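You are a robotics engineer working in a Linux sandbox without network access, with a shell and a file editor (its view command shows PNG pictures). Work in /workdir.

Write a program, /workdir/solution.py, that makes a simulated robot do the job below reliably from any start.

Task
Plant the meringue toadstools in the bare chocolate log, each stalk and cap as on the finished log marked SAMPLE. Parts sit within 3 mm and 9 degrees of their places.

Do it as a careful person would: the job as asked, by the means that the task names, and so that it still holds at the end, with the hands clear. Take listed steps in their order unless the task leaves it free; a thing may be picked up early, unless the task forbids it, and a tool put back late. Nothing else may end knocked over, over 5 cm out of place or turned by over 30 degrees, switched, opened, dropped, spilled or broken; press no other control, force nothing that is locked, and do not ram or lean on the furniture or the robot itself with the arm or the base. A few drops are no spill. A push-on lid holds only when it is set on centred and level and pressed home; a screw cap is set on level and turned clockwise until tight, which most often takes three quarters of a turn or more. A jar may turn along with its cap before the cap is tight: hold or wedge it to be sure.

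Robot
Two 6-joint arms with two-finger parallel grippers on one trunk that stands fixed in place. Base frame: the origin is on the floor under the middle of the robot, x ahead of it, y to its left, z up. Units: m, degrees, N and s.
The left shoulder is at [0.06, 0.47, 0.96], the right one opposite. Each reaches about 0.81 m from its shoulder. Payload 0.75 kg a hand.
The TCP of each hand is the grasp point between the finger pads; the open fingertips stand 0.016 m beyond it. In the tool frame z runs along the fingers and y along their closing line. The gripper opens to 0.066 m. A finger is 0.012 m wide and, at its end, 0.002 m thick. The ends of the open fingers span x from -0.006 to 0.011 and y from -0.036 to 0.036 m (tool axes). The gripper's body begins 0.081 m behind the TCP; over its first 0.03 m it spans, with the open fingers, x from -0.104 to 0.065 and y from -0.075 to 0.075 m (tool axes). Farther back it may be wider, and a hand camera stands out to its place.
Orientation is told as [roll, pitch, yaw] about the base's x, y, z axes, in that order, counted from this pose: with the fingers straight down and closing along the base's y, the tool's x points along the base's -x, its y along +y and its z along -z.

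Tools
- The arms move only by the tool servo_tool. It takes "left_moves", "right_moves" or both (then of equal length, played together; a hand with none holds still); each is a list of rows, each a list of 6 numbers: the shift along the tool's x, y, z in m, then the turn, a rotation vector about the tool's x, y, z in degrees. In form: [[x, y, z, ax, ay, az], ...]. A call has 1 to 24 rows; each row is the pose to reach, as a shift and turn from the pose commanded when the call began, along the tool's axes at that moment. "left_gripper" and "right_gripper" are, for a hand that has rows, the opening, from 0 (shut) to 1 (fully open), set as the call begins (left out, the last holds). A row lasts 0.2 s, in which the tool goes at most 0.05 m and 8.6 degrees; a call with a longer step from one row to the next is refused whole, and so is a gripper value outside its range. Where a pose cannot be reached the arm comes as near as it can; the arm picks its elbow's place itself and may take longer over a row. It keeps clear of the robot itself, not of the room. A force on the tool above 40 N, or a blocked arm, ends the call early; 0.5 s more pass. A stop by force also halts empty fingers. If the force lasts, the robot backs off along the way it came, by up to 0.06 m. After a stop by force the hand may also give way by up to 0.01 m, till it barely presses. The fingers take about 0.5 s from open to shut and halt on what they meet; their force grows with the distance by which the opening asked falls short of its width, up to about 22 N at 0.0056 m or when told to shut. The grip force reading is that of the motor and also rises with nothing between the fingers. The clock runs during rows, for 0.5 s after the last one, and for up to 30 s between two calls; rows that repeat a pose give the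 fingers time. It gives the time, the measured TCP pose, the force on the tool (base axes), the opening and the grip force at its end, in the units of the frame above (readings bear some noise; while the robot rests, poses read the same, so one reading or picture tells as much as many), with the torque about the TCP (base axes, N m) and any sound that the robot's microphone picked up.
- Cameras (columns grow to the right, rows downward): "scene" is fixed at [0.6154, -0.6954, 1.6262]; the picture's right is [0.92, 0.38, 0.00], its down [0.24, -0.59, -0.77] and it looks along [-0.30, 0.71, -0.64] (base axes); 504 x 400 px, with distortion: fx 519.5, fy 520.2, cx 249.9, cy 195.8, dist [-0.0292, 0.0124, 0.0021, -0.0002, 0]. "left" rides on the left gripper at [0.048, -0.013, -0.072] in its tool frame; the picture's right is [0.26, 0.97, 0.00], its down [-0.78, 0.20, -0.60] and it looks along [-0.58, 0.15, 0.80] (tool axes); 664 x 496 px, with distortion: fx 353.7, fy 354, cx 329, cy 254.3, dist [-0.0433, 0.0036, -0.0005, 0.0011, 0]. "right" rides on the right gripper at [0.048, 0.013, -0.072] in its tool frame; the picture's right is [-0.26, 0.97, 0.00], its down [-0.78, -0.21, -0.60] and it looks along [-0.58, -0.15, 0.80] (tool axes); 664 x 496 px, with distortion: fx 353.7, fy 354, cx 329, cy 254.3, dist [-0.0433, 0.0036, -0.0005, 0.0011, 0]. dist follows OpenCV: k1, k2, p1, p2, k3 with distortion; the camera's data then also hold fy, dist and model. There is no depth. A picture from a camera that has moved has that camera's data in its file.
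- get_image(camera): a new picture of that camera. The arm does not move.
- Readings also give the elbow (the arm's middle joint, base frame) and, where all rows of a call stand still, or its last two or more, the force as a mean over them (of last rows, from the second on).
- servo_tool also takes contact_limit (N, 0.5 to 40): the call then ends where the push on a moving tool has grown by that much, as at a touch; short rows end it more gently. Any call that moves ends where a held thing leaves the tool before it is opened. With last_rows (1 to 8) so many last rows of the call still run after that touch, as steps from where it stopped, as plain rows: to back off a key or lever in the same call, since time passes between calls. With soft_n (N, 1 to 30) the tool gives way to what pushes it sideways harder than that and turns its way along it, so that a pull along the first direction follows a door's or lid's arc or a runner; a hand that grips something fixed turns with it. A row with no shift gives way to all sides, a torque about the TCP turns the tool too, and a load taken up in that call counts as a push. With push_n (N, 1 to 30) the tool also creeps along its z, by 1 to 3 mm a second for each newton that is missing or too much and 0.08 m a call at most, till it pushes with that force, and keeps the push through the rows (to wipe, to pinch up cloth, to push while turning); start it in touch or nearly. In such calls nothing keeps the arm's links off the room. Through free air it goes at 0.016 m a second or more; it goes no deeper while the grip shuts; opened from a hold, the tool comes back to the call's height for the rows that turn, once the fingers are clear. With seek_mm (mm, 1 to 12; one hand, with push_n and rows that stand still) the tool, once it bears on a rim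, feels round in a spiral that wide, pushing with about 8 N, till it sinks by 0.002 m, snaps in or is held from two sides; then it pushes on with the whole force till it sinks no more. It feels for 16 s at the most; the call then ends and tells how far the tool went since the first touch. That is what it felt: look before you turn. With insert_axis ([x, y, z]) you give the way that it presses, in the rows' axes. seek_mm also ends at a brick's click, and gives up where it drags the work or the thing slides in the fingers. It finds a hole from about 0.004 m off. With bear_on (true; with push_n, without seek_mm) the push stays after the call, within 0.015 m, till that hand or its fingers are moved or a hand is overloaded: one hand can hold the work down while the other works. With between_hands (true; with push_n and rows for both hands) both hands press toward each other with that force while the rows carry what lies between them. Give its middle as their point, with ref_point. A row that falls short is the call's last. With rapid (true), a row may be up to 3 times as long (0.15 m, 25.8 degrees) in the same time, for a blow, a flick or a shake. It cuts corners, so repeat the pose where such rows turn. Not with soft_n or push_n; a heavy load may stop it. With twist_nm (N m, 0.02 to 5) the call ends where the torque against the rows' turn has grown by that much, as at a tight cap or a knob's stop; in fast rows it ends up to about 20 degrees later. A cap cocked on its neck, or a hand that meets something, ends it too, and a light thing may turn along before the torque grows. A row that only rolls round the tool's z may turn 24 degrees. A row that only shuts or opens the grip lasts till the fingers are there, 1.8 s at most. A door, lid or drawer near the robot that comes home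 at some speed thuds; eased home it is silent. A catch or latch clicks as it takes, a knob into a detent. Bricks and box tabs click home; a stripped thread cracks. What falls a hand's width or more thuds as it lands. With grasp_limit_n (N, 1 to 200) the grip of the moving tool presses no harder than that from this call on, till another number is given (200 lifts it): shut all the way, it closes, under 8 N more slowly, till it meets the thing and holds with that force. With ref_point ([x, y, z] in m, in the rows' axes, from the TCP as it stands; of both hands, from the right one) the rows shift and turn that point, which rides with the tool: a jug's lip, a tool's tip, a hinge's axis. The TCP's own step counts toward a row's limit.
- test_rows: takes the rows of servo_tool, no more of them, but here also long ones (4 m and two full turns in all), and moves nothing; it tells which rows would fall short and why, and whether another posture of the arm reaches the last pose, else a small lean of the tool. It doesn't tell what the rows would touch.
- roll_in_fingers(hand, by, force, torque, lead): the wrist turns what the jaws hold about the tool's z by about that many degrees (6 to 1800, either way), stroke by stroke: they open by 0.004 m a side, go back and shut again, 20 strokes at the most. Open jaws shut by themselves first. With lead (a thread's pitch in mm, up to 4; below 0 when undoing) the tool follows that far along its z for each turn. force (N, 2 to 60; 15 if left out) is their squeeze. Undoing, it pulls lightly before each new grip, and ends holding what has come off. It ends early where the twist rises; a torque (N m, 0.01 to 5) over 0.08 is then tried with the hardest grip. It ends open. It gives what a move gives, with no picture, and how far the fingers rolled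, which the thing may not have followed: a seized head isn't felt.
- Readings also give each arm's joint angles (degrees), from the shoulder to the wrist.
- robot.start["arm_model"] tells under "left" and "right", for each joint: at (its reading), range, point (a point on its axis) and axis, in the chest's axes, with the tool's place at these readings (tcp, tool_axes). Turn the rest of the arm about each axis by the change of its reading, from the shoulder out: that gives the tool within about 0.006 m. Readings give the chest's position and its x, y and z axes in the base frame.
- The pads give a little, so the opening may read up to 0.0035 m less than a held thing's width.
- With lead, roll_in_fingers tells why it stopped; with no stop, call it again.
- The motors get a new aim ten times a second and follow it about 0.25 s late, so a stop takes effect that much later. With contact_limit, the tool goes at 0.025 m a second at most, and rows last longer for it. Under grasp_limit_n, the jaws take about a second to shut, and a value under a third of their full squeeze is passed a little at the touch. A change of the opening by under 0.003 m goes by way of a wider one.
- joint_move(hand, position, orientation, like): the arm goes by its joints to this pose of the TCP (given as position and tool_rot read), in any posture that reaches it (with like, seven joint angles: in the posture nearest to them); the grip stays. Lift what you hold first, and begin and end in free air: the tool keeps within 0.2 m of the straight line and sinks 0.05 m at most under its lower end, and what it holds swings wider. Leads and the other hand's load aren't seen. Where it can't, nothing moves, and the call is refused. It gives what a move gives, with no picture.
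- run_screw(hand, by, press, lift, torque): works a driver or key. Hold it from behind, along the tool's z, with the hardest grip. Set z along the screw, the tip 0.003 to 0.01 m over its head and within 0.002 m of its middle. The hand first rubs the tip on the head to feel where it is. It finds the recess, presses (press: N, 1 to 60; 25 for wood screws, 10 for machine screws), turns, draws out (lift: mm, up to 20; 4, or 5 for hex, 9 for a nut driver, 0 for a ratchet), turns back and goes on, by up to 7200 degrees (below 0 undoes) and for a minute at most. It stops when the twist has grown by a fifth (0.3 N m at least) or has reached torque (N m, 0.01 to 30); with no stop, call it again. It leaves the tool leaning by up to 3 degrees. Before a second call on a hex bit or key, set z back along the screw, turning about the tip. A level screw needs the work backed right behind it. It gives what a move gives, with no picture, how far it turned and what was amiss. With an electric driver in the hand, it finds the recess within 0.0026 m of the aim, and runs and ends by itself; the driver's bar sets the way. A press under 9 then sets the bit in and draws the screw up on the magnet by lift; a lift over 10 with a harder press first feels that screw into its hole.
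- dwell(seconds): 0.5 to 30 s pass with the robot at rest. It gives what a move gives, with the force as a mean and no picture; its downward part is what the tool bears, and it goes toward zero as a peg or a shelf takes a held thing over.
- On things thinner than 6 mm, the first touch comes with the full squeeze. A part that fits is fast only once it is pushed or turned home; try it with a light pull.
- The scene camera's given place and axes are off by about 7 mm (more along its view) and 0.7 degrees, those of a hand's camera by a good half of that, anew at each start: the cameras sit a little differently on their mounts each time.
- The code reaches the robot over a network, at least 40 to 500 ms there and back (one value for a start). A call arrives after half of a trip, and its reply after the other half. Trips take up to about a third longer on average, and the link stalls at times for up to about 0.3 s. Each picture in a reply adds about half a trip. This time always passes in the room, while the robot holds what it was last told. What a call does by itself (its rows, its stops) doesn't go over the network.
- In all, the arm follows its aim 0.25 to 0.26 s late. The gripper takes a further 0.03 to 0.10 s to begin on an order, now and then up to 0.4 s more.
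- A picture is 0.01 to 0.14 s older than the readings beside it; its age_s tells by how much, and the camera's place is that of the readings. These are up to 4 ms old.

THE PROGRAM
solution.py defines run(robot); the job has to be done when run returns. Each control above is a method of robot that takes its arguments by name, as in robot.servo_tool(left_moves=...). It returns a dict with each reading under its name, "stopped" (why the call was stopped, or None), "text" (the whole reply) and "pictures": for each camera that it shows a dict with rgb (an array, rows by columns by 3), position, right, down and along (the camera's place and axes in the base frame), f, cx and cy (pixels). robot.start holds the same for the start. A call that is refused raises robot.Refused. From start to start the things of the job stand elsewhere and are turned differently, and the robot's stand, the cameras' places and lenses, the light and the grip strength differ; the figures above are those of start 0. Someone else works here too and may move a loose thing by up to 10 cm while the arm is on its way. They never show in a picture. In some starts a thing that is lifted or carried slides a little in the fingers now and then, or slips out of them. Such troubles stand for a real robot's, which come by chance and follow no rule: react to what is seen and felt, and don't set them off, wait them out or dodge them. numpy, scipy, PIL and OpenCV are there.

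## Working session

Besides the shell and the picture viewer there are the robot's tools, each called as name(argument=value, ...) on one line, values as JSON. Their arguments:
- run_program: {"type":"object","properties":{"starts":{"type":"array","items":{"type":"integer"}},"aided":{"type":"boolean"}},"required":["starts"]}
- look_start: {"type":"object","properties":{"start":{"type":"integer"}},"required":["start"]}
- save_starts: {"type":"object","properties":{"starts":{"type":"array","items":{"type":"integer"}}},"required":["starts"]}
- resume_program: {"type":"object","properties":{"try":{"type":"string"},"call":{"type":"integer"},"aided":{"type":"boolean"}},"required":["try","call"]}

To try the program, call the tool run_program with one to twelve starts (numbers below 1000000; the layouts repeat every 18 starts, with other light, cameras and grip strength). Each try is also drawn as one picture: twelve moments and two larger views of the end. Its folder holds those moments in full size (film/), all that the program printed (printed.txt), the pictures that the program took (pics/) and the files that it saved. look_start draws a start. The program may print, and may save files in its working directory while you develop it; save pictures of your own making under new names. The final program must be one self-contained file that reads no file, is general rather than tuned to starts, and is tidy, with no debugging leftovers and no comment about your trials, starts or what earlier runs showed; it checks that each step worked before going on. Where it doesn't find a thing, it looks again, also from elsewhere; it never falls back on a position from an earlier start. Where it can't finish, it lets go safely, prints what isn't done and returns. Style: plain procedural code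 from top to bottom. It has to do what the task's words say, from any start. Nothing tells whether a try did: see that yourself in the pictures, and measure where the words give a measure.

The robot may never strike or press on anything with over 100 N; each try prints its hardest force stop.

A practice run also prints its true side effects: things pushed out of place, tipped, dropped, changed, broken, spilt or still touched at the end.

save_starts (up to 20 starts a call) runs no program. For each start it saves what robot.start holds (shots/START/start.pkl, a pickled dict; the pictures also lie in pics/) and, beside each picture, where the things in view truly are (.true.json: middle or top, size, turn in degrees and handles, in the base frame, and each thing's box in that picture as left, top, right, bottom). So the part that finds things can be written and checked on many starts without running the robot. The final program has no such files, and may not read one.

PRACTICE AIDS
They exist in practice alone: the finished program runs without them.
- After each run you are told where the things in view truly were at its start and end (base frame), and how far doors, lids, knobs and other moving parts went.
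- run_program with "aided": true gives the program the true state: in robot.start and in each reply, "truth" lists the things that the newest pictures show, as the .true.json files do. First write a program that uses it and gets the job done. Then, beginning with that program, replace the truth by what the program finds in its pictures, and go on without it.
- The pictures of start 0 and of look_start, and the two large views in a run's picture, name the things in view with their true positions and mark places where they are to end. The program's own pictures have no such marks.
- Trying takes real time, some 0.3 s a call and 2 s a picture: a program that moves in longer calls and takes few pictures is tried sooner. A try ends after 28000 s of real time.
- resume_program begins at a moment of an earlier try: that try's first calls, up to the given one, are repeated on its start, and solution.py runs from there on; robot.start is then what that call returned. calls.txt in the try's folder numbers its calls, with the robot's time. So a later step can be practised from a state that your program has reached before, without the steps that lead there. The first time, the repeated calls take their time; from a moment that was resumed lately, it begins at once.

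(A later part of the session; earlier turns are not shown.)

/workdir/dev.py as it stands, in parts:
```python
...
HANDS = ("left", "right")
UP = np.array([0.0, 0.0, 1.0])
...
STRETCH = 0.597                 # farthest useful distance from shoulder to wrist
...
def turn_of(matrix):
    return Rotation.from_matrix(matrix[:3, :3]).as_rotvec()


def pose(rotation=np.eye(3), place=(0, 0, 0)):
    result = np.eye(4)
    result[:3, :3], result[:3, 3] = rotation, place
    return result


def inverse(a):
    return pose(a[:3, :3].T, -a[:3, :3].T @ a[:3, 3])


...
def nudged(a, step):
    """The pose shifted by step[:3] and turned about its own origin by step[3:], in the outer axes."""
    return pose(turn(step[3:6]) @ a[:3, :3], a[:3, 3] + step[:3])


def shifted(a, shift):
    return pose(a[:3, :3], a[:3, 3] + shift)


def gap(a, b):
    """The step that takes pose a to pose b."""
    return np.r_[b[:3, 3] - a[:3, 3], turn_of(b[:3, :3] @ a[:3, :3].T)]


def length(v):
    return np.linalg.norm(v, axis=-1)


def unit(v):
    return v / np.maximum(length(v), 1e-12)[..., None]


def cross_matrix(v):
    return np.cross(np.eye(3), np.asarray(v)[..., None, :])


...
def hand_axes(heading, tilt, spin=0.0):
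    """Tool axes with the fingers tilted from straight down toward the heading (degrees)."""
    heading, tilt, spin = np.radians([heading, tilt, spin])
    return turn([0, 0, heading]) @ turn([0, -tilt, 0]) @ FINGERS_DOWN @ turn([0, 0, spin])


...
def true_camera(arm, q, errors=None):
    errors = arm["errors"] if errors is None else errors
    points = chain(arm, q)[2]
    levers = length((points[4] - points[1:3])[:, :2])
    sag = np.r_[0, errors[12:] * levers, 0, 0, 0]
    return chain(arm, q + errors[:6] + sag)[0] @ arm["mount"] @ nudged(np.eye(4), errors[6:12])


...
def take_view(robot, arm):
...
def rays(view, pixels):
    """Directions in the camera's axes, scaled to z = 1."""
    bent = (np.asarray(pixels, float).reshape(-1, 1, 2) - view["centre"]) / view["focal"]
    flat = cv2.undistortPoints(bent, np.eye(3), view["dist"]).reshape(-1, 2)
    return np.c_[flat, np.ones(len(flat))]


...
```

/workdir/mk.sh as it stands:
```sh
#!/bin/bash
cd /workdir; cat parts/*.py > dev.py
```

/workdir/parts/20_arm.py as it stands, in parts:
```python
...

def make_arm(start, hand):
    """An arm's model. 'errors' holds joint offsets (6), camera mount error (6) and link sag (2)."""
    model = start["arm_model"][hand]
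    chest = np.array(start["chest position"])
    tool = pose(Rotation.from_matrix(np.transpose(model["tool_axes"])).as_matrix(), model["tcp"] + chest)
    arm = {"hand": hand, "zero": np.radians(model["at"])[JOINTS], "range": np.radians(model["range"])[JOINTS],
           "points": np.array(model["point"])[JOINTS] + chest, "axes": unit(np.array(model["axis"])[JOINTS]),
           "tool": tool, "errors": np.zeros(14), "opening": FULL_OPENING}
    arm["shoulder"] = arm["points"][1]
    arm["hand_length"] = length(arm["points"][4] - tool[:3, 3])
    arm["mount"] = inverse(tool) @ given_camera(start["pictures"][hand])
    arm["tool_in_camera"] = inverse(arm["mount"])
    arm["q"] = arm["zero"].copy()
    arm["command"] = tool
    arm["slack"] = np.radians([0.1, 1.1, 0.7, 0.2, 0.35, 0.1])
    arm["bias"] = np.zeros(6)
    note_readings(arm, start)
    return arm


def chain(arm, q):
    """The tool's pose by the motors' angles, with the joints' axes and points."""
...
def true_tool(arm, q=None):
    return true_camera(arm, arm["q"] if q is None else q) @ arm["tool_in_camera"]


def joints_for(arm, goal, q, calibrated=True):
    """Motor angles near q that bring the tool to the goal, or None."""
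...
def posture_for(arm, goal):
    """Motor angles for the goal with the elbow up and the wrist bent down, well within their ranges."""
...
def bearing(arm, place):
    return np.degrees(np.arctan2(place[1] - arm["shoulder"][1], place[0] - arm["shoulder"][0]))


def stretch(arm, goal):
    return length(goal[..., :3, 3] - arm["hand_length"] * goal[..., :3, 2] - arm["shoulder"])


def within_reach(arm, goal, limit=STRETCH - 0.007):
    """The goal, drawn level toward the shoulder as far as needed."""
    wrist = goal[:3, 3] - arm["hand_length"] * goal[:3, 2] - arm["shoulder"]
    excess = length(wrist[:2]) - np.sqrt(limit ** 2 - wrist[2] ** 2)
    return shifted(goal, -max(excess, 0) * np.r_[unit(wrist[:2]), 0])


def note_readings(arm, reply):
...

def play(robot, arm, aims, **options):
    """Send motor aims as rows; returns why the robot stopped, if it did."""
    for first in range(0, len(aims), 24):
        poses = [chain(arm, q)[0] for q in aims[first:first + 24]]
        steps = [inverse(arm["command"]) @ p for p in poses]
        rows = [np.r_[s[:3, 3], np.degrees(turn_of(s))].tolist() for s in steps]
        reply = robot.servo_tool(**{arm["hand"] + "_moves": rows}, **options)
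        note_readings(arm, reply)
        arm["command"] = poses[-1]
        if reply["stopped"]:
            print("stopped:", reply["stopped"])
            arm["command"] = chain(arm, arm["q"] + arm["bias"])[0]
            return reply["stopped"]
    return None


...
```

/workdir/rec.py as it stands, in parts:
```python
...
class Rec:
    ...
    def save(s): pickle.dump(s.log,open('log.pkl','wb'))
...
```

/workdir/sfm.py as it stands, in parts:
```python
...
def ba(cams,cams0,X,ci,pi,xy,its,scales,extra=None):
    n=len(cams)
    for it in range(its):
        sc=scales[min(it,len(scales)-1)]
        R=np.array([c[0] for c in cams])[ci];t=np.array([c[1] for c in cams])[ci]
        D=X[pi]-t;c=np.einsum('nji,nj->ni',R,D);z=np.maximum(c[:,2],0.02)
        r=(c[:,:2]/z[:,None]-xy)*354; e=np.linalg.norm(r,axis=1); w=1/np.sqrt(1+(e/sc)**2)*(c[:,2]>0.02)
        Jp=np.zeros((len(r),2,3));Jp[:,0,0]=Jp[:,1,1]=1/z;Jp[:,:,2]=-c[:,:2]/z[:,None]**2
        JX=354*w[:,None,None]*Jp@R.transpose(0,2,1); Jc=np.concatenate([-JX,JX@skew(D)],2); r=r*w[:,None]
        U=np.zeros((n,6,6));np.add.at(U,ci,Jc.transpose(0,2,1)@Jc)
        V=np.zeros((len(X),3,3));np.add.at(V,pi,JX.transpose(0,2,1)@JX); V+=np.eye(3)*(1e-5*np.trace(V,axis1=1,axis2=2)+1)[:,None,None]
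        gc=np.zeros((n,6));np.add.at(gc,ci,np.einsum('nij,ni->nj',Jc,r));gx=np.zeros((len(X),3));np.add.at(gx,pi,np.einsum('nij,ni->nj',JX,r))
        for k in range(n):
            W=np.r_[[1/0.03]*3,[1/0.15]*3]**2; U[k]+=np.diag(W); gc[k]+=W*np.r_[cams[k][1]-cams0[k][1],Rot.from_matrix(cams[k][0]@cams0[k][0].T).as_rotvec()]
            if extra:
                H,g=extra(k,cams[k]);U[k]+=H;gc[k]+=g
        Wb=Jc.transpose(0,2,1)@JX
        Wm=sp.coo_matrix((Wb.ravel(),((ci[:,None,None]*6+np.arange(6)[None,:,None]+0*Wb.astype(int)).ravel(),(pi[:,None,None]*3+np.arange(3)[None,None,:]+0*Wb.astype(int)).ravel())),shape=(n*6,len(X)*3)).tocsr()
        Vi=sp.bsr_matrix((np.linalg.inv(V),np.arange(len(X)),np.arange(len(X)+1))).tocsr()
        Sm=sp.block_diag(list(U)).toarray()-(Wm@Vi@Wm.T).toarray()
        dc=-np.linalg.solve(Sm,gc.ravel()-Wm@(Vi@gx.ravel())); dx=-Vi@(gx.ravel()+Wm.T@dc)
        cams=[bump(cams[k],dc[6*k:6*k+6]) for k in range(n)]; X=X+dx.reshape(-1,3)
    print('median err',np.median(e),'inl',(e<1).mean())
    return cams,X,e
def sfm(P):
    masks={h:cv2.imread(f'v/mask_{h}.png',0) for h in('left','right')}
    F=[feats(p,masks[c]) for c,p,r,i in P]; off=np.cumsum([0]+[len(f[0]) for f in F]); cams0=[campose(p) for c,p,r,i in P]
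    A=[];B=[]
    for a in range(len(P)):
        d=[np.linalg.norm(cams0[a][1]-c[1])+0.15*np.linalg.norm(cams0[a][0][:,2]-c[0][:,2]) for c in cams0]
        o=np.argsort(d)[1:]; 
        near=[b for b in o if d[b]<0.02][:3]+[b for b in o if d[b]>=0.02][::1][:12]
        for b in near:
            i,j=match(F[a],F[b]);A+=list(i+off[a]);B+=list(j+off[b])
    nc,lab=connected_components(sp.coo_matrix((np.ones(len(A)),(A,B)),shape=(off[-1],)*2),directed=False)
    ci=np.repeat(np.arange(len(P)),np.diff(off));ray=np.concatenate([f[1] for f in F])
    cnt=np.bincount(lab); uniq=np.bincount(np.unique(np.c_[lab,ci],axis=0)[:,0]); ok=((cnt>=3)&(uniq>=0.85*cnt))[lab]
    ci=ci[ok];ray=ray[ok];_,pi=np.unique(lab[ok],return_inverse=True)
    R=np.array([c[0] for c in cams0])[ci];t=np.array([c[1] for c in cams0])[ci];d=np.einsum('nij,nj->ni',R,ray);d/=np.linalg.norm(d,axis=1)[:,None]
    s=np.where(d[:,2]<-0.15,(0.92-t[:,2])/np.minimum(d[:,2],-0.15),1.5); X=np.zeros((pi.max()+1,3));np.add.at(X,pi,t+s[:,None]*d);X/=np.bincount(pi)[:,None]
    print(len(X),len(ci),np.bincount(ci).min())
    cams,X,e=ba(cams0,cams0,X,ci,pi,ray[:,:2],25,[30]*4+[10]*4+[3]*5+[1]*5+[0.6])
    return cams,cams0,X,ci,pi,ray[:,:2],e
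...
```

View /workdir/v/a.png

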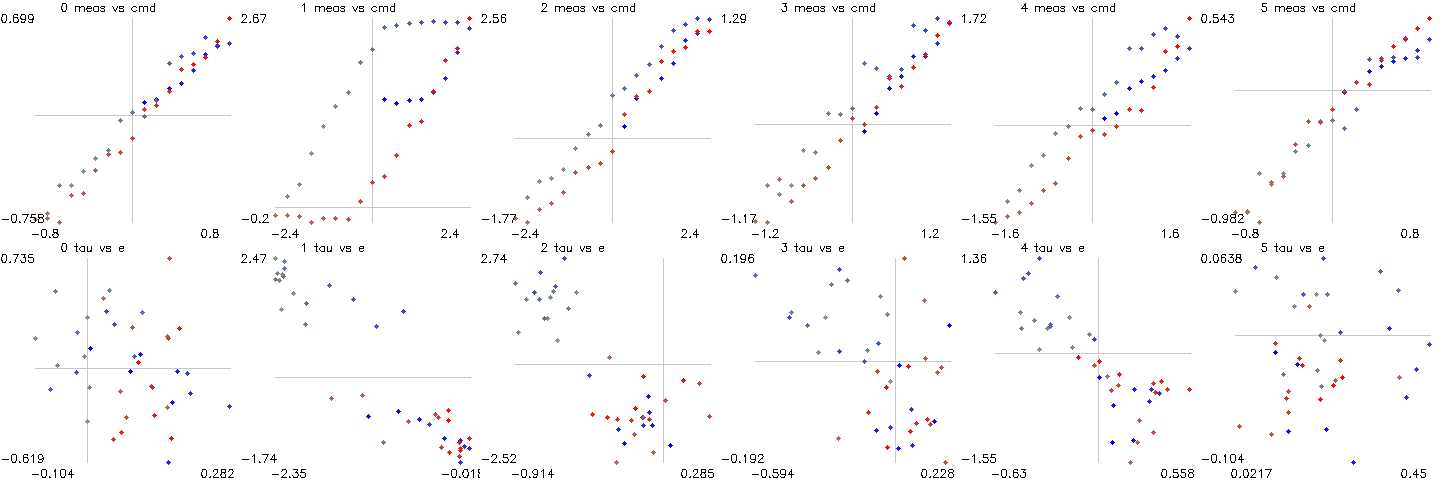

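```bash
cd /workdir; python3 - <<'EOF'
s=open('parts/20_arm.py').read()
s=s[:s.index('def play(')]
s=s.replace('''    arm["q"] = arm["zero"].copy()
    arm["command"] = tool
    arm["slack"] = np.radians([0.1, 1.1, 0.7, 0.2, 0.35, 0.1])
    arm["bias"] = np.zeros(6)
    note_readings(arm, start)
''','''    arm["aim"] = arm["zero"].copy()
    arm["lead"] = np.radians(LEAD_GUESS)
    arm["lead_doubt"] = np.array([np.diag(np.radians(row) ** 2) for row in LEAD_DOUBT])
    note_readings(arm, start)
''')
s=s.replace('''def make_arm(''','''# By how many degrees a motor's aim has to lead its joint: sag, friction, and their change per metre
# of reach. These are first guesses; every move refines them.
LEAD_GUESS = [[0, 0.12, 0, 0], [-0.85, 0.9, -2.5, 0], [-0.2, 0.45, 0, 0],
              [0, 0.2, 0, 0], [0, 0.3, 0, 0], [0, 0.15, 0, 0]]
LEAD_DOUBT = [[0.2, 0.08, 0.2, 0.1], [0.5, 0.25, 2, 1], [0.4, 0.2, 2, 0.5],
              [0.4, 0.12, 0.3, 0.1], [0.3, 0.15, 1, 0.3], [0.3, 0.1, 0.2, 0.1]]


def make_arm(''')
s+='''def lead_terms(arm, q, way):
    reach = length((chain(arm, q)[2][4] - arm["shoulder"])[:2]) - 0.45
    return np.c_[np.ones(6), way, np.full(6, reach), way * reach]


def learn_lead(arm, way, travelled):
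    """Kalman step: a joint that was driven one way rests at that edge of its friction band."""
    terms = lead_terms(arm, arm["q"], way)
    stuck = travelled * way < np.radians(0.03)
    seen = arm["aim"] - arm["q"] + stuck * way * np.radians(0.06)
    for j in np.flatnonzero(way):
        doubt = arm["lead_doubt"][j]
        doubt[0, 0] += np.radians(0.04 + min(0.2, 0.4 * length(travelled))) ** 2
        doubt[1, 1] += np.radians(0.02) ** 2
        gain = doubt @ terms[j] / (terms[j] @ doubt @ terms[j] + np.radians(0.1) ** 2)
        arm["lead"][j] += gain * np.clip(seen[j] - terms[j] @ arm["lead"][j], -0.02, 0.02)
        doubt -= np.outer(gain, terms[j] @ doubt)


def send(robot, arm, aims, **options):
    """Send motor aims as rows; returns why the robot stopped, if it did."""
    poses = [chain(arm, arm["aim"])[0]]
    kept = []
    for before, after in zip([arm["aim"], *aims], aims):
        step = gap(poses[-1], chain(arm, after)[0])
        pieces = int(max(length(step[:3]) / 0.04, length(step[3:]) / 0.125)) + 1
        kept += [before + (after - before) * (k + 1) / pieces for k in range(pieces)]
        poses += [chain(arm, q)[0] for q in kept[-pieces:]]
    for first in range(0, len(kept), 24):
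        steps = [inverse(poses[first]) @ p for p in poses[first + 1:first + 25]]
        rows = [np.r_[s[:3, 3], np.degrees(turn_of(s))].tolist() for s in steps]
        reply = robot.servo_tool(**{arm["hand"] + "_moves": rows}, **options)
        note_readings(arm, reply)
        arm["aim"] = kept[first + len(rows) - 1]
        if reply["stopped"]:
            print(arm["hand"], "arm stopped:", reply["stopped"])
            arm["aim"] = arm["q"] + (lead_terms(arm, arm["q"], np.zeros(6)) * arm["lead"]).sum(1)
            arm["lead_doubt"][:, 0, 0] += np.radians(0.5) ** 2
            return reply["stopped"]
    return None


def follow(robot, arm, path, learn=True, **options):
    """Run through a path of motor angles, each joint led by what its sag and friction need."""
    begin = arm["q"].copy()
    anchor, way, aims = begin.copy(), np.zeros(6), []
    for q in path:
        moved = np.abs(q - anchor) > np.radians(0.025)
        way[moved], anchor[moved] = np.sign(q - anchor)[moved], q[moved]
        lead = (lead_terms(arm, q, way) * arm["lead"]).sum(1)
        aims.append(np.where(way == 0, arm["aim"], q + lead))
    stopped = send(robot, arm, aims + aims[-1:] * 2, **options)
    if learn and not stopped:
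        learn_lead(arm, way, arm["q"] - begin)
    return stopped


def eased(distance, step):
    """Fractions of a way, in rows of about that step, slowing toward both ends."""
    count = int(1.5 * distance / step) + 2
    s = np.arange(1, count + 1) / count
    return s * s * (3 - 2 * s)


def sweep_to(arm, q_from, q_to):
    span = gap(chain(arm, q_from)[0], chain(arm, q_to)[0])
    distance = max(length(span[:3]), 0.3 * np.abs(q_to - q_from).max())
    return [q_from + (q_to - q_from) * s for s in eased(distance, 0.036)]


def line_to(arm, goal, step=0.012):
    """Motor angles along a straight line of the true tool, as far as the arm reaches."""
    here, path = true_tool(arm), [arm["q"]]
    span = gap(here, goal)
    for s in eased(max(length(span[:3]), step * length(span[3:]) / 0.08), step):
        q = joints_for(arm, within_reach(arm, nudged(here, s * span), STRETCH + 0.004), path[-1])
        path.append(path[-1] if q is None else q)
    return path[1:]


def settle(robot, arm, goal, across=0.0006, along=0.0012, tries=8):
    """Trim the tool onto the goal, mostly with the finer wrist joints."""
    weights = 1 / np.array([0.0002, 0.0002, 0.0004, 0.012, 0.012, 0.02])
    reluctance = np.diag(1 / np.radians([0.25, 0.5, 0.5, 1, 1, 1]))
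    for _ in range(tries):
        miss = gap(true_tool(arm), goal)
        if length(miss[:2]) < across and abs(miss[2]) < along and length(miss[3:]) < 0.025:
            return True
        tool, axes, points = chain(arm, arm["q"])
        jacobian = np.r_[np.cross(axes, tool[:3, 3] - points).T, axes.T] * weights[:, None]
        free = np.ones(6, bool)
        for _ in range(2):
            step = np.zeros(6)
            step[free] = np.linalg.lstsq(np.r_[jacobian, reluctance][:, free], np.r_[miss * weights, np.zeros(6)])[0]
            free = np.abs(step) > np.radians(0.05)
        if follow(robot, arm, [arm["q"] + step / 2, arm["q"] + step]):
            return False
    return length(gap(true_tool(arm), goal)[:2]) < 2 * across


'''
open('parts/20_arm.py','w').write(s)
EOF
./mk.sh
cat > solution.py <<'EOF'
import sys; sys.path.insert(0,'/workdir')
from dev import *
import rec,pickle
np.set_printoptions(precision=1,suppress=True,linewidth=200)
def run(robot):
    robot=rec.Rec(robot)
    try:
      for h in HANDS:
        arm=make_arm(robot.start,h); sy=np.sign(arm['shoulder'][1])
        for p,t in (([0.35,0.25*sy,1.07],15),([0.5,0.12*sy,1.07],40),([0.3,0.0*sy,1.07],20),([0.56,0.0*sy,1.07],47)):
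            g=within_reach(arm,pose(hand_axes(bearing(arm,p)+10,t),p),0.593)
            follow(robot,arm,sweep_to(arm,arm['q'],posture_for(arm,within_reach(arm,shifted(g,0.05*UP)))))
            out=f'{h} {stretch(arm,g):.3f}'
            for d in ([0,0,0],[0,0,-0.02],[0,0,-0.032],[0.001,0.002,-0.032],[0,0,-0.045]):
                G=shifted(g,d); follow(robot,arm,line_to(arm,G)); n=len(robot.log); e=gap(true_tool(arm),G)[:3]*1000
                settle(robot,arm,G); out+=f' | {e} {len(robot.log)-n} {length(gap(true_tool(arm),G)[:2])*1000:.1f}'
            print(out); follow(robot,arm,line_to(arm,shifted(g,0.02*UP)))
        print(np.degrees(arm['lead']).T*10)
        g=pose(hand_axes(0,0),[0.3,0.47*sy,1.15]); follow(robot,arm,sweep_to(arm,arm['q'],posture_for(arm,g)))
    finally: robot.save()
EOF
```

```text
(no output)
```

run_program(starts=[1])

```text
start 1: the program ran to its end; ended at 373 s after 194 calls; force stops 0; side effects: none; picture: runs/007_start1/film.png
truly, at the start (base frame, m): bare chocolate log middle [0.49, 0.01, 0.918], turned -90.0 degrees; tall toadstool stalk middle [0.321, -0.232, 0.925], turned 131.0 degrees; red toadstool cap middle [0.513, -0.225, 0.909], turned 160.0 degrees; short toadstool stalk middle [0.246, -0.006, 0.918], turned -119.0 degrees; yellow toadstool cap middle [0.358, -0.031, 0.917], turned -162.0 degrees; tall toadstool stalk middle [0.33, 0.235, 0.925], turned 153.0 degrees; brown toadstool cap middle [0.364, 0.071, 0.917], turned 76.0 degrees; short toadstool stalk middle [0.588, 0.012, 0.918], turned -37.0 degrees; red toadstool cap middle [0.295, 0.307, 0.909], turned 129.0 degrees; tall toadstool stalk middle [0.3, -0.102, 0.933], turned 158.0 degrees; yellow toadstool cap middle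 [0.396, 0.213, 0.909], turned 160.0 degrees; marble meringue board middle [0.335, -0.01, 0.904], turned -90.0 degrees; finished toadstool log middle [0.5, 0.34, 0.941], turned -90.0 degrees
truly, at the end (base frame, m): bare chocolate log middle [0.49, 0.01, 0.918], turned -90.0 degrees; tall toadstool stalk middle [0.321, -0.232, 0.925], turned 131.0 degrees; red toadstool cap middle [0.513, -0.225, 0.909], turned 160.0 degrees; short toadstool stalk middle [0.246, -0.006, 0.918], turned -119.0 degrees; yellow toadstool cap middle [0.358, -0.031, 0.917], turned -162.0 degrees; tall toadstool stalk middle [0.33, 0.235, 0.925], turned 153.0 degrees; brown toadstool cap middle [0.364, 0.071, 0.917], turned 76.0 degrees; short toadstool stalk middle [0.588, 0.012, 0.918], turned -37.0 degrees; red toadstool cap middle [0.295, 0.307, 0.909], turned 129.0 degrees; tall toadstool stalk middle [0.3, -0.102, 0.933], turned 158.0 degrees; yellow toadstool cap middle [0.396, 0.213, 0.909], turned 160.0 degrees; finished toadstool log middle [0.5, 0.34, 0.941], turned -90.0 degrees; brown food colour cap middle [0.596, -0.563, 0.965], turned -90.0 degrees; brown food colour bottle middle [0.596, -0.563, 0.932], turned -90.0 degrees; squirrel lid middle [0.688, -0.444, 1.018], turned -90.0 degrees; walnut-shaped bowl middle [0.688, -0.442, 0.932], turned -90.0 degrees
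left 0.436 | [1.3 0.3 0.6] 4 0.4 | [-0.9 -0.7 -0.6] 2 0.2 | [ 0.2  0.6 -0.1] 6 0.1 | [0.9 1.5 0.1] 2 0.3 | [ 0.9  1.2 -0.8] 1 0.5
left 0.510 | [-0.2  1.3  3.6] 6 0.6 | [-0.6  0.3 -2.1] 1 0.3 | [ 0.1 -0.5 -1.1] 0 0.5 | [ 0.8  1.  -0.2] 1 0.4 | [-0.7 -0.9  0.9] 2 0.4
left 0.548 | [ 8.5  6.9 -3.4] 4 0.3 | [-0.5  0.3 -0.3] 0 0.6 | [-0.4  0.1  0.9] 0 0.4 | [-1.6  1.  -0.2] 2 0.4 | [ 0.4 -0.7 -0.1] 6 0.1
left 0.593 | [ 1.1  0.9 -7.9] 8 2.5 | [ 0.1 -0.5 -1.8] 8 0.5 | [ 0.3  1.6 -3.5] 8 0.4 | [-0.2 -1.5  0.6] 4 0.2 | [-1.6 -1.3 -3. ] 1 0.6
[[  1.1  -5.6  -0.7  -7.1  -3.6   3.2]
 [  1.5  10.    2.1   3.2   0.3   2.2]
 [ -0.2 -45.7  32.6   0.4 -13.6  -0.1]
 [  0.3  10.4 -10.1  -0.4   1.7  -0.2]]
right 0.436 | [ 0.2  0.3 -0.2] 0 0.4 | [-0.3 -0.7  0.3] 3 0.3 | [0.6 0.  0.2] 4 0.4 | [0.6 1.3 0.9] 7 0.4 | [ 0.4 -0.1 -1. ] 0 0.4
right 0.510 | [ 0.  -0.3  5.6] 8 0.7 | [ 1.1  0.5 -1.9] 6 0.2 | [ 0.5 -0.6 -0.1] 3 0.4 | [0.5 1.4 1.4] 3 0.4 | [ 0.5 -0.6 -1.9] 3 0.5
right 0.549 | [ 0.9 -0.3  0.7] 2 0.6 | [0.9 1.2 2. ] 1 0.5 | [ 0.4 -0.4 -3.3] 4 0.4 | [-0.3 -0.3 -1.1] 0 0.4 | [-1.   0.  -0.3] 1 0.2
right 0.593 | [ 0.  -0.3 -4.5] 1 0.4 | [ 0.4 -0.2  4.6] 6 0.4 | [-0.5 -0.1 -2.8] 8 0.5 | [ 0.2 -0.4  0.3] 0 0.4 | [-0.2 -0.8 -4.1] 8 0.5
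[[  0.9  -5.1  -4.1  -2.2  -2.   -1.4]
 [  0.8  12.5   2.4   1.    1.8   1.5]
 [ -0.2 -51.4  29.2   0.2  -7.3  -0.2]
 [  0.1   9.2 -10.8   0.3  -0.    0.3]]
```

```bash
cd /workdir; cat > parts/40_calib.py <<'EOF'
# ---------------------------------------------------------------- self-calibration

ERROR_SPREAD = np.r_[np.radians([0.7, 0.7, 0.7, 2.5, 2.5, 2.5]), [0.005] * 3, np.radians([0.5] * 3), np.radians([1.5] * 2)]
VIEW_SPREAD = np.r_[[0.0004] * 3, np.radians([0.05] * 3)]


def features(view):
    if "features" not in view:
        green = view["rgb"][..., 1] / np.percentile(view["rgb"][..., 1], 98)
        grey = np.clip(235 * green ** 0.6, 0, 255).astype(np.uint8)
        free = 1 - finger_mask(view, margin=0.008)
        spots, words = cv2.SIFT_create(2000, contrastThreshold=0.012).detectAndCompute(grey, free)
        pixels = np.array([s.pt for s in spots]) - 0.25
        view["features"] = rays(view, pixels), np.sqrt(words / words.sum(1, keepdims=True))
    return view["features"]


def matches(a, b):
    (rays_a, words_a), (rays_b, words_b) = features(a), features(b)
    likeness = words_a @ words_b.T
    rows, best, back = np.arange(len(words_a)), likeness.argmax(1), likeness.argmax(0)
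    first = 1 - likeness[rows, best]
    likeness[rows, best] = 0
    keep = (first < 0.64 * (1 - likeness.max(1))) & (back[best] == rows)
    i, j = rows[keep], best[keep]
    if len(i) >= 20:
        fits = cv2.findEssentialMat(rays_a[i, :2], rays_b[j, :2], np.eye(3), cv2.RANSAC, 0.999, 0.003, 300)[1]
        if fits is not None and fits.sum() >= 15:
            return i[fits[:, 0] > 0], j[fits[:, 0] > 0]
    return i[:0], j[:0]


def tracks(views):
    """Sightings of common points: which view, which point, and the ray."""
    firsts = np.cumsum([0] + [len(features(v)[0]) for v in views])
    links = [np.zeros((0, 2), int)]
    for a, view in enumerate(views):
        for b in range(a):
            if view["camera"][:3, 2] @ views[b]["camera"][:3, 2] > 0.3:
                i, j = matches(view, views[b])
                links.append(np.c_[i + firsts[a], j + firsts[b]])
    links = np.vstack(links)
    graph = sparse.coo_matrix((np.ones(len(links)), links.T), shape=(firsts[-1],) * 2)
    label = connected_components(graph, directed=False)[1]
    seer = np.repeat(np.arange(len(views)), np.diff(firsts))
    seers = np.bincount(np.unique(np.c_[label, seer], axis=0)[:, 0])
    keep = ((seers >= 2) & (seers >= 0.75 * np.bincount(label)))[label]
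    return seer[keep], np.unique(label[keep], return_inverse=True)[1], np.vstack([features(v)[0] for v in views])[keep]


def block_rows(blocks, columns, width):
    """Sparse matrix whose k-th pair of rows holds blocks[k] in block column columns[k]."""
    shape = (2 * len(blocks), width * blocks.shape[2])
    return sparse.bsr_matrix((blocks, columns, np.arange(len(blocks) + 1)), shape=shape).tocsr()


def calibrate(arms, views):
    """Bundle adjustment of both arms' errors on the views; returns the points that were seen well."""
    seer, point, ray = tracks(views)
    count, points_count = len(views), point.max() + 1
    cameras = np.array([v["camera"] for v in views])
    ways = unit(np.einsum("nij,nj->ni", cameras[seer, :3, :3], ray))
    ranges = np.where(ways[:, 2] < -0.15, 0.28 / np.maximum(-ways[:, 2], 0.15), 1.5)
    points = np.zeros((points_count, 3))
    np.add.at(points, point, cameras[seer, :3, 3] + ranges[:, None] * ways)
    points /= np.bincount(point)[:, None]

    coupling = np.c_[np.zeros((6 * count, 28)), np.eye(6 * count)]
    for k, view in enumerate(views):
        arm, first = view["arm"], 14 * HANDS.index(view["arm"]["hand"])
        here = true_camera(arm, view["q"])
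        for e, change in enumerate(np.eye(14) * 1e-4):
            coupling[6 * k:6 * k + 6, first + e] = gap(here, true_camera(arm, view["q"], arm["errors"] + change)) / 1e-4
    stiffness = 1 / np.r_[ERROR_SPREAD, ERROR_SPREAD, np.tile(VIEW_SPREAD, count)] ** 2
    state = np.r_[arms["left"]["errors"], arms["right"]["errors"], np.zeros(6 * count)]

    for stage, scale in enumerate([30] * 4 + [12] * 4 + [5] * 4 + [2] * 4 + [0.8] * 8):
        for k, hand in enumerate(HANDS):
            arms[hand]["errors"] = state[14 * k:14 * k + 14].copy()
        for view, offset in zip(views, state[28:].reshape(-1, 6)):
            view["camera"] = nudged(true_camera(view["arm"], view["q"]), offset)
        cameras = np.array([v["camera"] for v in views])[seer]
        reach = points[point] - cameras[:, :3, 3]
        local = np.einsum("nji,nj->ni", cameras[:, :3, :3], reach)
        depth = np.maximum(local[:, 2:], 0.03)
        focal = views[0]["focal"][0]
        miss = focal * (local[:, :2] / depth - ray[:, :2])
        weight = (local[:, 2] > 0.03) / np.hypot(1, length(miss) / scale) / max(0.5, scale / 3)
        slope = np.concatenate([np.broadcast_to(np.eye(2), (len(ray), 2, 2)), -(local[:, :2] / depth)[..., None]], 2)
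        by_point = (focal * weight / depth[:, 0])[:, None, None] * slope @ cameras[:, :3, :3].transpose(0, 2, 1)
        by_camera = block_rows(np.concatenate([-by_point, by_point @ cross_matrix(reach)], 2), seer, count)
        normal = np.zeros((points_count, 3, 3))
        np.add.at(normal, point, by_point.transpose(0, 2, 1) @ by_point)
        spread = np.linalg.inv(normal + np.eye(3) * (10 + 1e-6 * np.trace(normal, axis1=1, axis2=2))[:, None, None])
        solve_points = sparse.bsr_matrix((spread, np.arange(points_count), np.arange(points_count + 1))).tocsr()
        by_point = block_rows(by_point, point, points_count)
        residual, mixed = (miss * weight[:, None]).ravel(), by_camera.T @ by_point
        reduced = (by_camera.T @ by_camera - mixed @ solve_points @ mixed.T).toarray()
        pull = by_camera.T @ residual - mixed @ (solve_points @ (by_point.T @ residual))
        step = -np.linalg.solve(coupling.T @ reduced @ coupling + np.diag(stiffness), coupling.T @ pull + stiffness * state)
        state = state + step
        points -= (solve_points @ (by_point.T @ residual + mixed.T @ (coupling @ step))).reshape(-1, 3)

    good = length(miss) < 1.2
    print("calibration: %.0f%% of %d sightings fit, views off the model by %.1f mm"
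          % (100 * good.mean(), len(good), 1000 * length(state[28:].reshape(-1, 6)[:, :3]).mean()))
    sure = (np.bincount(point, good) >= 3) & (np.trace(spread, axis1=1, axis2=2) < 0.004 ** 2)
    return points[sure]


EOF
cat > parts/35_finger.py <<'EOF'
def finger_mask(view, margin=0.0):
    m = cv2.imread("/workdir/v/mask_%s.png" % view["arm"]["hand"], 0)
    return (cv2.dilate(m, np.ones((41, 41))) > 0).astype(np.uint8)


EOF
cat > parts/70_survey.py <<'EOF'
# ---------------------------------------------------------------- survey

# For the left hand, mirrored for the right: x, y, z, heading, tilt.
SURVEY = [(0.26, 0.44, 1.16, 10, -8), (0.42, 0.44, 1.13, 0, 0), (0.40, 0.38, 1.14, -85, 0), (0.44, 0.28, 1.09, -10, 22),
          (0.42, 0.20, 1.12, -35, 5), (0.34, 0.18, 1.12, 45, 0), (0.25, 0.16, 1.15, 0, -5), (0.30, 0.08, 1.08, -50, 22),
          (0.40, 0.12, 1.12, -85, 15), (0.47, 0.12, 1.08, -40, 36)]
PARKING = (0.27, 0.52, 1.17, 0, 0)


def station(arm, x, y, z, heading, tilt):
    side = np.sign(arm["shoulder"][1])
    return within_reach(arm, pose(hand_axes(side * heading, tilt), [x, side * y, z]))


def sweep(robot, arm, goal, **options):
    q = posture_for(arm, goal)
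    return "out of reach" if q is None else follow(robot, arm, sweep_to(arm, arm["q"], q), **options)


def survey(robot, arms):
    views = []
    sweep(robot, arms["right"], station(arms["right"], *PARKING))
    for arm in arms.values():
        for place in SURVEY:
            sweep(robot, arm, station(arm, *place))
            views.append(take_view(robot, arm))
        sweep(robot, arm, station(arm, *PARKING))
    return views


EOF
./mk.sh
cat > solution.py <<'EOF'
import sys; sys.path.insert(0,'/workdir')
from dev import *
import rec,pickle,time
np.set_printoptions(precision=2,suppress=True,linewidth=200)
def run(robot):
    robot=rec.Rec(robot); V=[]
    try:
        arms={h:make_arm(robot.start,h) for h in HANDS}
        views=survey(robot,arms); V+=views; t=time.time(); pts=calibrate(arms,views); print(time.time()-t,len(pts))
        for a in arms.values(): print(np.degrees(a['errors'][:6]),a['errors'][6:9]*1000,np.degrees(a['errors'][9:]))
        T=robot.start['truth']
        for h in HANDS:
            arm=arms[h]
            sweep(robot,arm,station(arm,0.4,0.3,1.15,-20,50))
            for o in (1,0.8,0.6,0.4,0.2,0.0,1):
                send(robot,arm,[arm['aim']]*5,**{h+'_gripper':o}); V.append(take_view(robot,arm)); print(o,arm['opening'])
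            want=([('short',0.397),('red',0.372),('yellow',0.293)] if h=='left' else [('tall',0.442),('yellow',0.343),('tall',0.314)])
            for n,x in want:
                c=np.array([o for o in T if o['name'].startswith(n) and abs(o['centre'][0]-x)<0.002][0]['centre'])
                for da,tilt,back,up in ((0,10,0,0.07),(0,35,0.02,0.06),(35,30,0.02,0.06),(-30,30,0.02,0.06)):
                    b=bearing(arm,c)+da; p=c+[-back*np.cos(np.radians(b)),-back*np.sin(np.radians(b)),up]
                    g=pose(hand_axes(b,tilt),p)
                    if tilt==10: sweep(robot,arm,within_reach(arm,shifted(g,0.07*UP)))
                    follow(robot,arm,line_to(arm,g)); V.append(take_view(robot,arm))
                follow(robot,arm,line_to(arm,shifted(g,0.07*UP)))
            sweep(robot,arm,station(arm,*PARKING))
        # one hand seen by the other
        L,R=arms['left'],arms['right']
        sweep(robot,R,pose(hand_axes(60,45),[0.33,-0.1,1.06]))
        for hd in (-30,-120,-75):
            sweep(robot,L,pose(hand_axes(hd,0),[0.40,0.13,1.03])); v=take_view(robot,R); v['other']=L['q'].copy(); V.append(v)
        sweep(robot,L,station(L,*PARKING))
    finally: robot.save(); pickle.dump(V,open('views.pkl','wb'))
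EOF
```

```text
(no output)
```

run_program(starts=[0], aided=true)

```text
start 0: the program ran to its end; ended at 353 s after 150 calls; force stops 0; side effects: none; picture: runs/008_start0/film.png
truly, at the start (base frame, m): bare chocolate log middle [0.49, 0.11, 0.918], turned -90.0 degrees; tall toadstool stalk middle [0.442, -0.139, 0.925], turned 86.0 degrees; red toadstool cap middle [0.372, 0.222, 0.917], turned -54.0 degrees; short toadstool stalk middle [0.397, 0.3, 0.918], turned -73.0 degrees; yellow toadstool cap middle [0.343, -0.181, 0.909], turned 54.0 degrees; tall toadstool stalk middle [0.314, 0.023, 0.933], turned -62.0 degrees; brown toadstool cap middle [0.617, 0.106, 0.909], turned -134.0 degrees; short toadstool stalk middle [0.458, -0.084, 0.918], turned 35.0 degrees; red toadstool cap middle [0.285, 0.078, 0.917], turned -123.0 degrees; tall toadstool stalk middle [0.435, -0.048, 0.908], turned 98.0 degrees; yellow toadstool cap middle [0.293, 0.219, 0.917], turned 70.0 degrees; marble meringue board middle [0.331, 0.074, 0.904], turned -86.0 degrees; finished toadstool log middle [0.5, 0.44, 0.941], turned -90.0 degrees; brown food colour cap middle [0.596, -0.463, 0.965], turned -90.0 degrees; brown food colour bottle middle [0.596, -0.463, 0.932], turned -90.0 degrees; squirrel lid middle [0.688, -0.344, 1.018], turned -90.0 degrees
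truly, at the end (base frame, m): bare chocolate log middle [0.49, 0.11, 0.918], turned -90.0 degrees; tall toadstool stalk middle [0.442, -0.139, 0.925], turned 86.0 degrees; red toadstool cap middle [0.372, 0.222, 0.917], turned -54.0 degrees; short toadstool stalk middle [0.397, 0.3, 0.918], turned -73.0 degrees; yellow toadstool cap middle [0.343, -0.181, 0.909], turned 54.0 degrees; tall toadstool stalk middle [0.314, 0.023, 0.933], turned -62.0 degrees; brown toadstool cap middle [0.617, 0.106, 0.909], turned -134.0 degrees; short toadstool stalk middle [0.458, -0.084, 0.918], turned 35.0 degrees; red toadstool cap middle [0.285, 0.078, 0.917], turned -123.0 degrees; tall toadstool stalk middle [0.435, -0.048, 0.908], turned 98.0 degrees; yellow toadstool cap middle [0.293, 0.219, 0.917], turned 70.0 degrees; marble meringue board middle [0.331, 0.074, 0.904], turned -86.0 degrees; finished toadstool log middle [0.5, 0.44, 0.941], turned -90.0 degrees; squirrel lid middle [0.688, -0.344, 1.018], turned -90.0 degrees; unpainted meringue mushroom cap middle [0.751, -0.13, 0.91], turned -84.0 degrees
calibration: 92% of 4706 sightings fit, views off the model by 0.3 mm
20.462668657302856 339
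[-0.72  0.11  0.29  3.51 -0.87 -0.72] [-2.14 -1.66 -7.69] [ 0.09 -0.06  0.01  0.41 -0.78]
[ 0.02 -0.19  0.73 -1.34  0.81 -3.16] [-3.56  0.55  3.3 ] [-0.12 -0.1  -0.19  0.13 -0.25]
1 0.066
0.8 0.0529
0.6 0.0396
0.4 0.026
0.2 0.0128
0.0 0.0
1 0.0662
1 0.0659
0.8 0.0529
0.6 0.0402
0.4 0.026
0.2 0.0129
0.0 0.0
1 0.0658
```

```bash
cd /workdir; ls; wc -l parts/*.py; cat mk.sh; cat solution.py
```

```text
__pycache__
an1.py
an2.py
an3.py
an4.py
an5.py
an6.py
an7.py
an8.py
dev.py
kin.py
lib0.py
mk.sh
mont.py
parts
pics
plot.py
reach.py
rec.py
runs
sfm.py
shots
solution.py
start0
truths.txt
v
vis0.py
   87 parts/10_base.py
  204 parts/20_arm.py
   46 parts/30_cam.py
    5 parts/35_finger.py
  110 parts/40_calib.py
   30 parts/70_survey.py
  482 total
#!/bin/bash
cd /workdir; cat parts/*.py > dev.py
import sys; sys.path.insert(0,'/workdir')
from dev import *
import rec,pickle,time
np.set_printoptions(precision=2,suppress=True,linewidth=200)
def run(robot):
    robot=rec.Rec(robot); V=[]
    try:
        arms={h:make_arm(robot.start,h) for h in HANDS}
        views=survey(robot,arms); V+=views; t=time.time(); pts=calibrate(arms,views); print(time.time()-t,len(pts))
        for a in arms.values(): print(np.degrees(a['errors'][:6]),a['errors'][6:9]*1000,np.degrees(a['errors'][9:]))
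        T=robot.start['truth']
        for h in HANDS:
            arm=arms[h]
            sweep(robot,arm,station(arm,0.4,0.3,1.15,-20,50))
            for o in (1,0.8,0.6,0.4,0.2,0.0,1):
                send(robot,arm,[arm['aim']]*5,**{h+'_gripper':o}); V.append(take_view(robot,arm)); print(o,arm['opening'])
            want=([('short',0.397),('red',0.372),('yellow',0.293)] if h=='left' else [('tall',0.442),('yellow',0.343),('tall',0.314)])
            for n,x in want:
                c=np.array([o for o in T if o['name'].startswith(n) and abs(o['centre'][0]-x)<0.002][0]['centre'])
                for da,tilt,back,up in ((0,10,0,0.07),(0,35,0.02,0.06),(35,30,0.02,0.06),(-30,30,0.02,0.06)):
                    b=bearing(arm,c)+da; p=c+[-back*np.cos(np.radians(b)),-back*np.sin(np.radians(b)),up]
                    g=pose(hand_axes(b,tilt),p)
                    if tilt==10: sweep(robot,arm,within_reach(arm,shifted(g,0.07*UP)))
                    follow(robot,arm,line_to(arm,g)); V.append(take_view(robot,arm))
                follow(robot,arm,line_to(arm,shifted(g,0.07*UP)))
            sweep(robot,arm,station(arm,*PARKING))
        # one hand seen by the other
        L,R=arms['left'],arms['right']
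        sweep(robot,R,pose(hand_axes(60,45),[0.33,-0.1,1.06]))
        for hd in (-30,-120,-75):
            sweep(robot,L,pose(hand_axes(hd,0),[0.40,0.13,1.03])); v=take_view(robot,R); v['other']=L['q'].copy(); V.append(v)
        sweep(robot,L,station(L,*PARKING))
    finally: robot.save(); pickle.dump(V,open('views.pkl','wb'))
```

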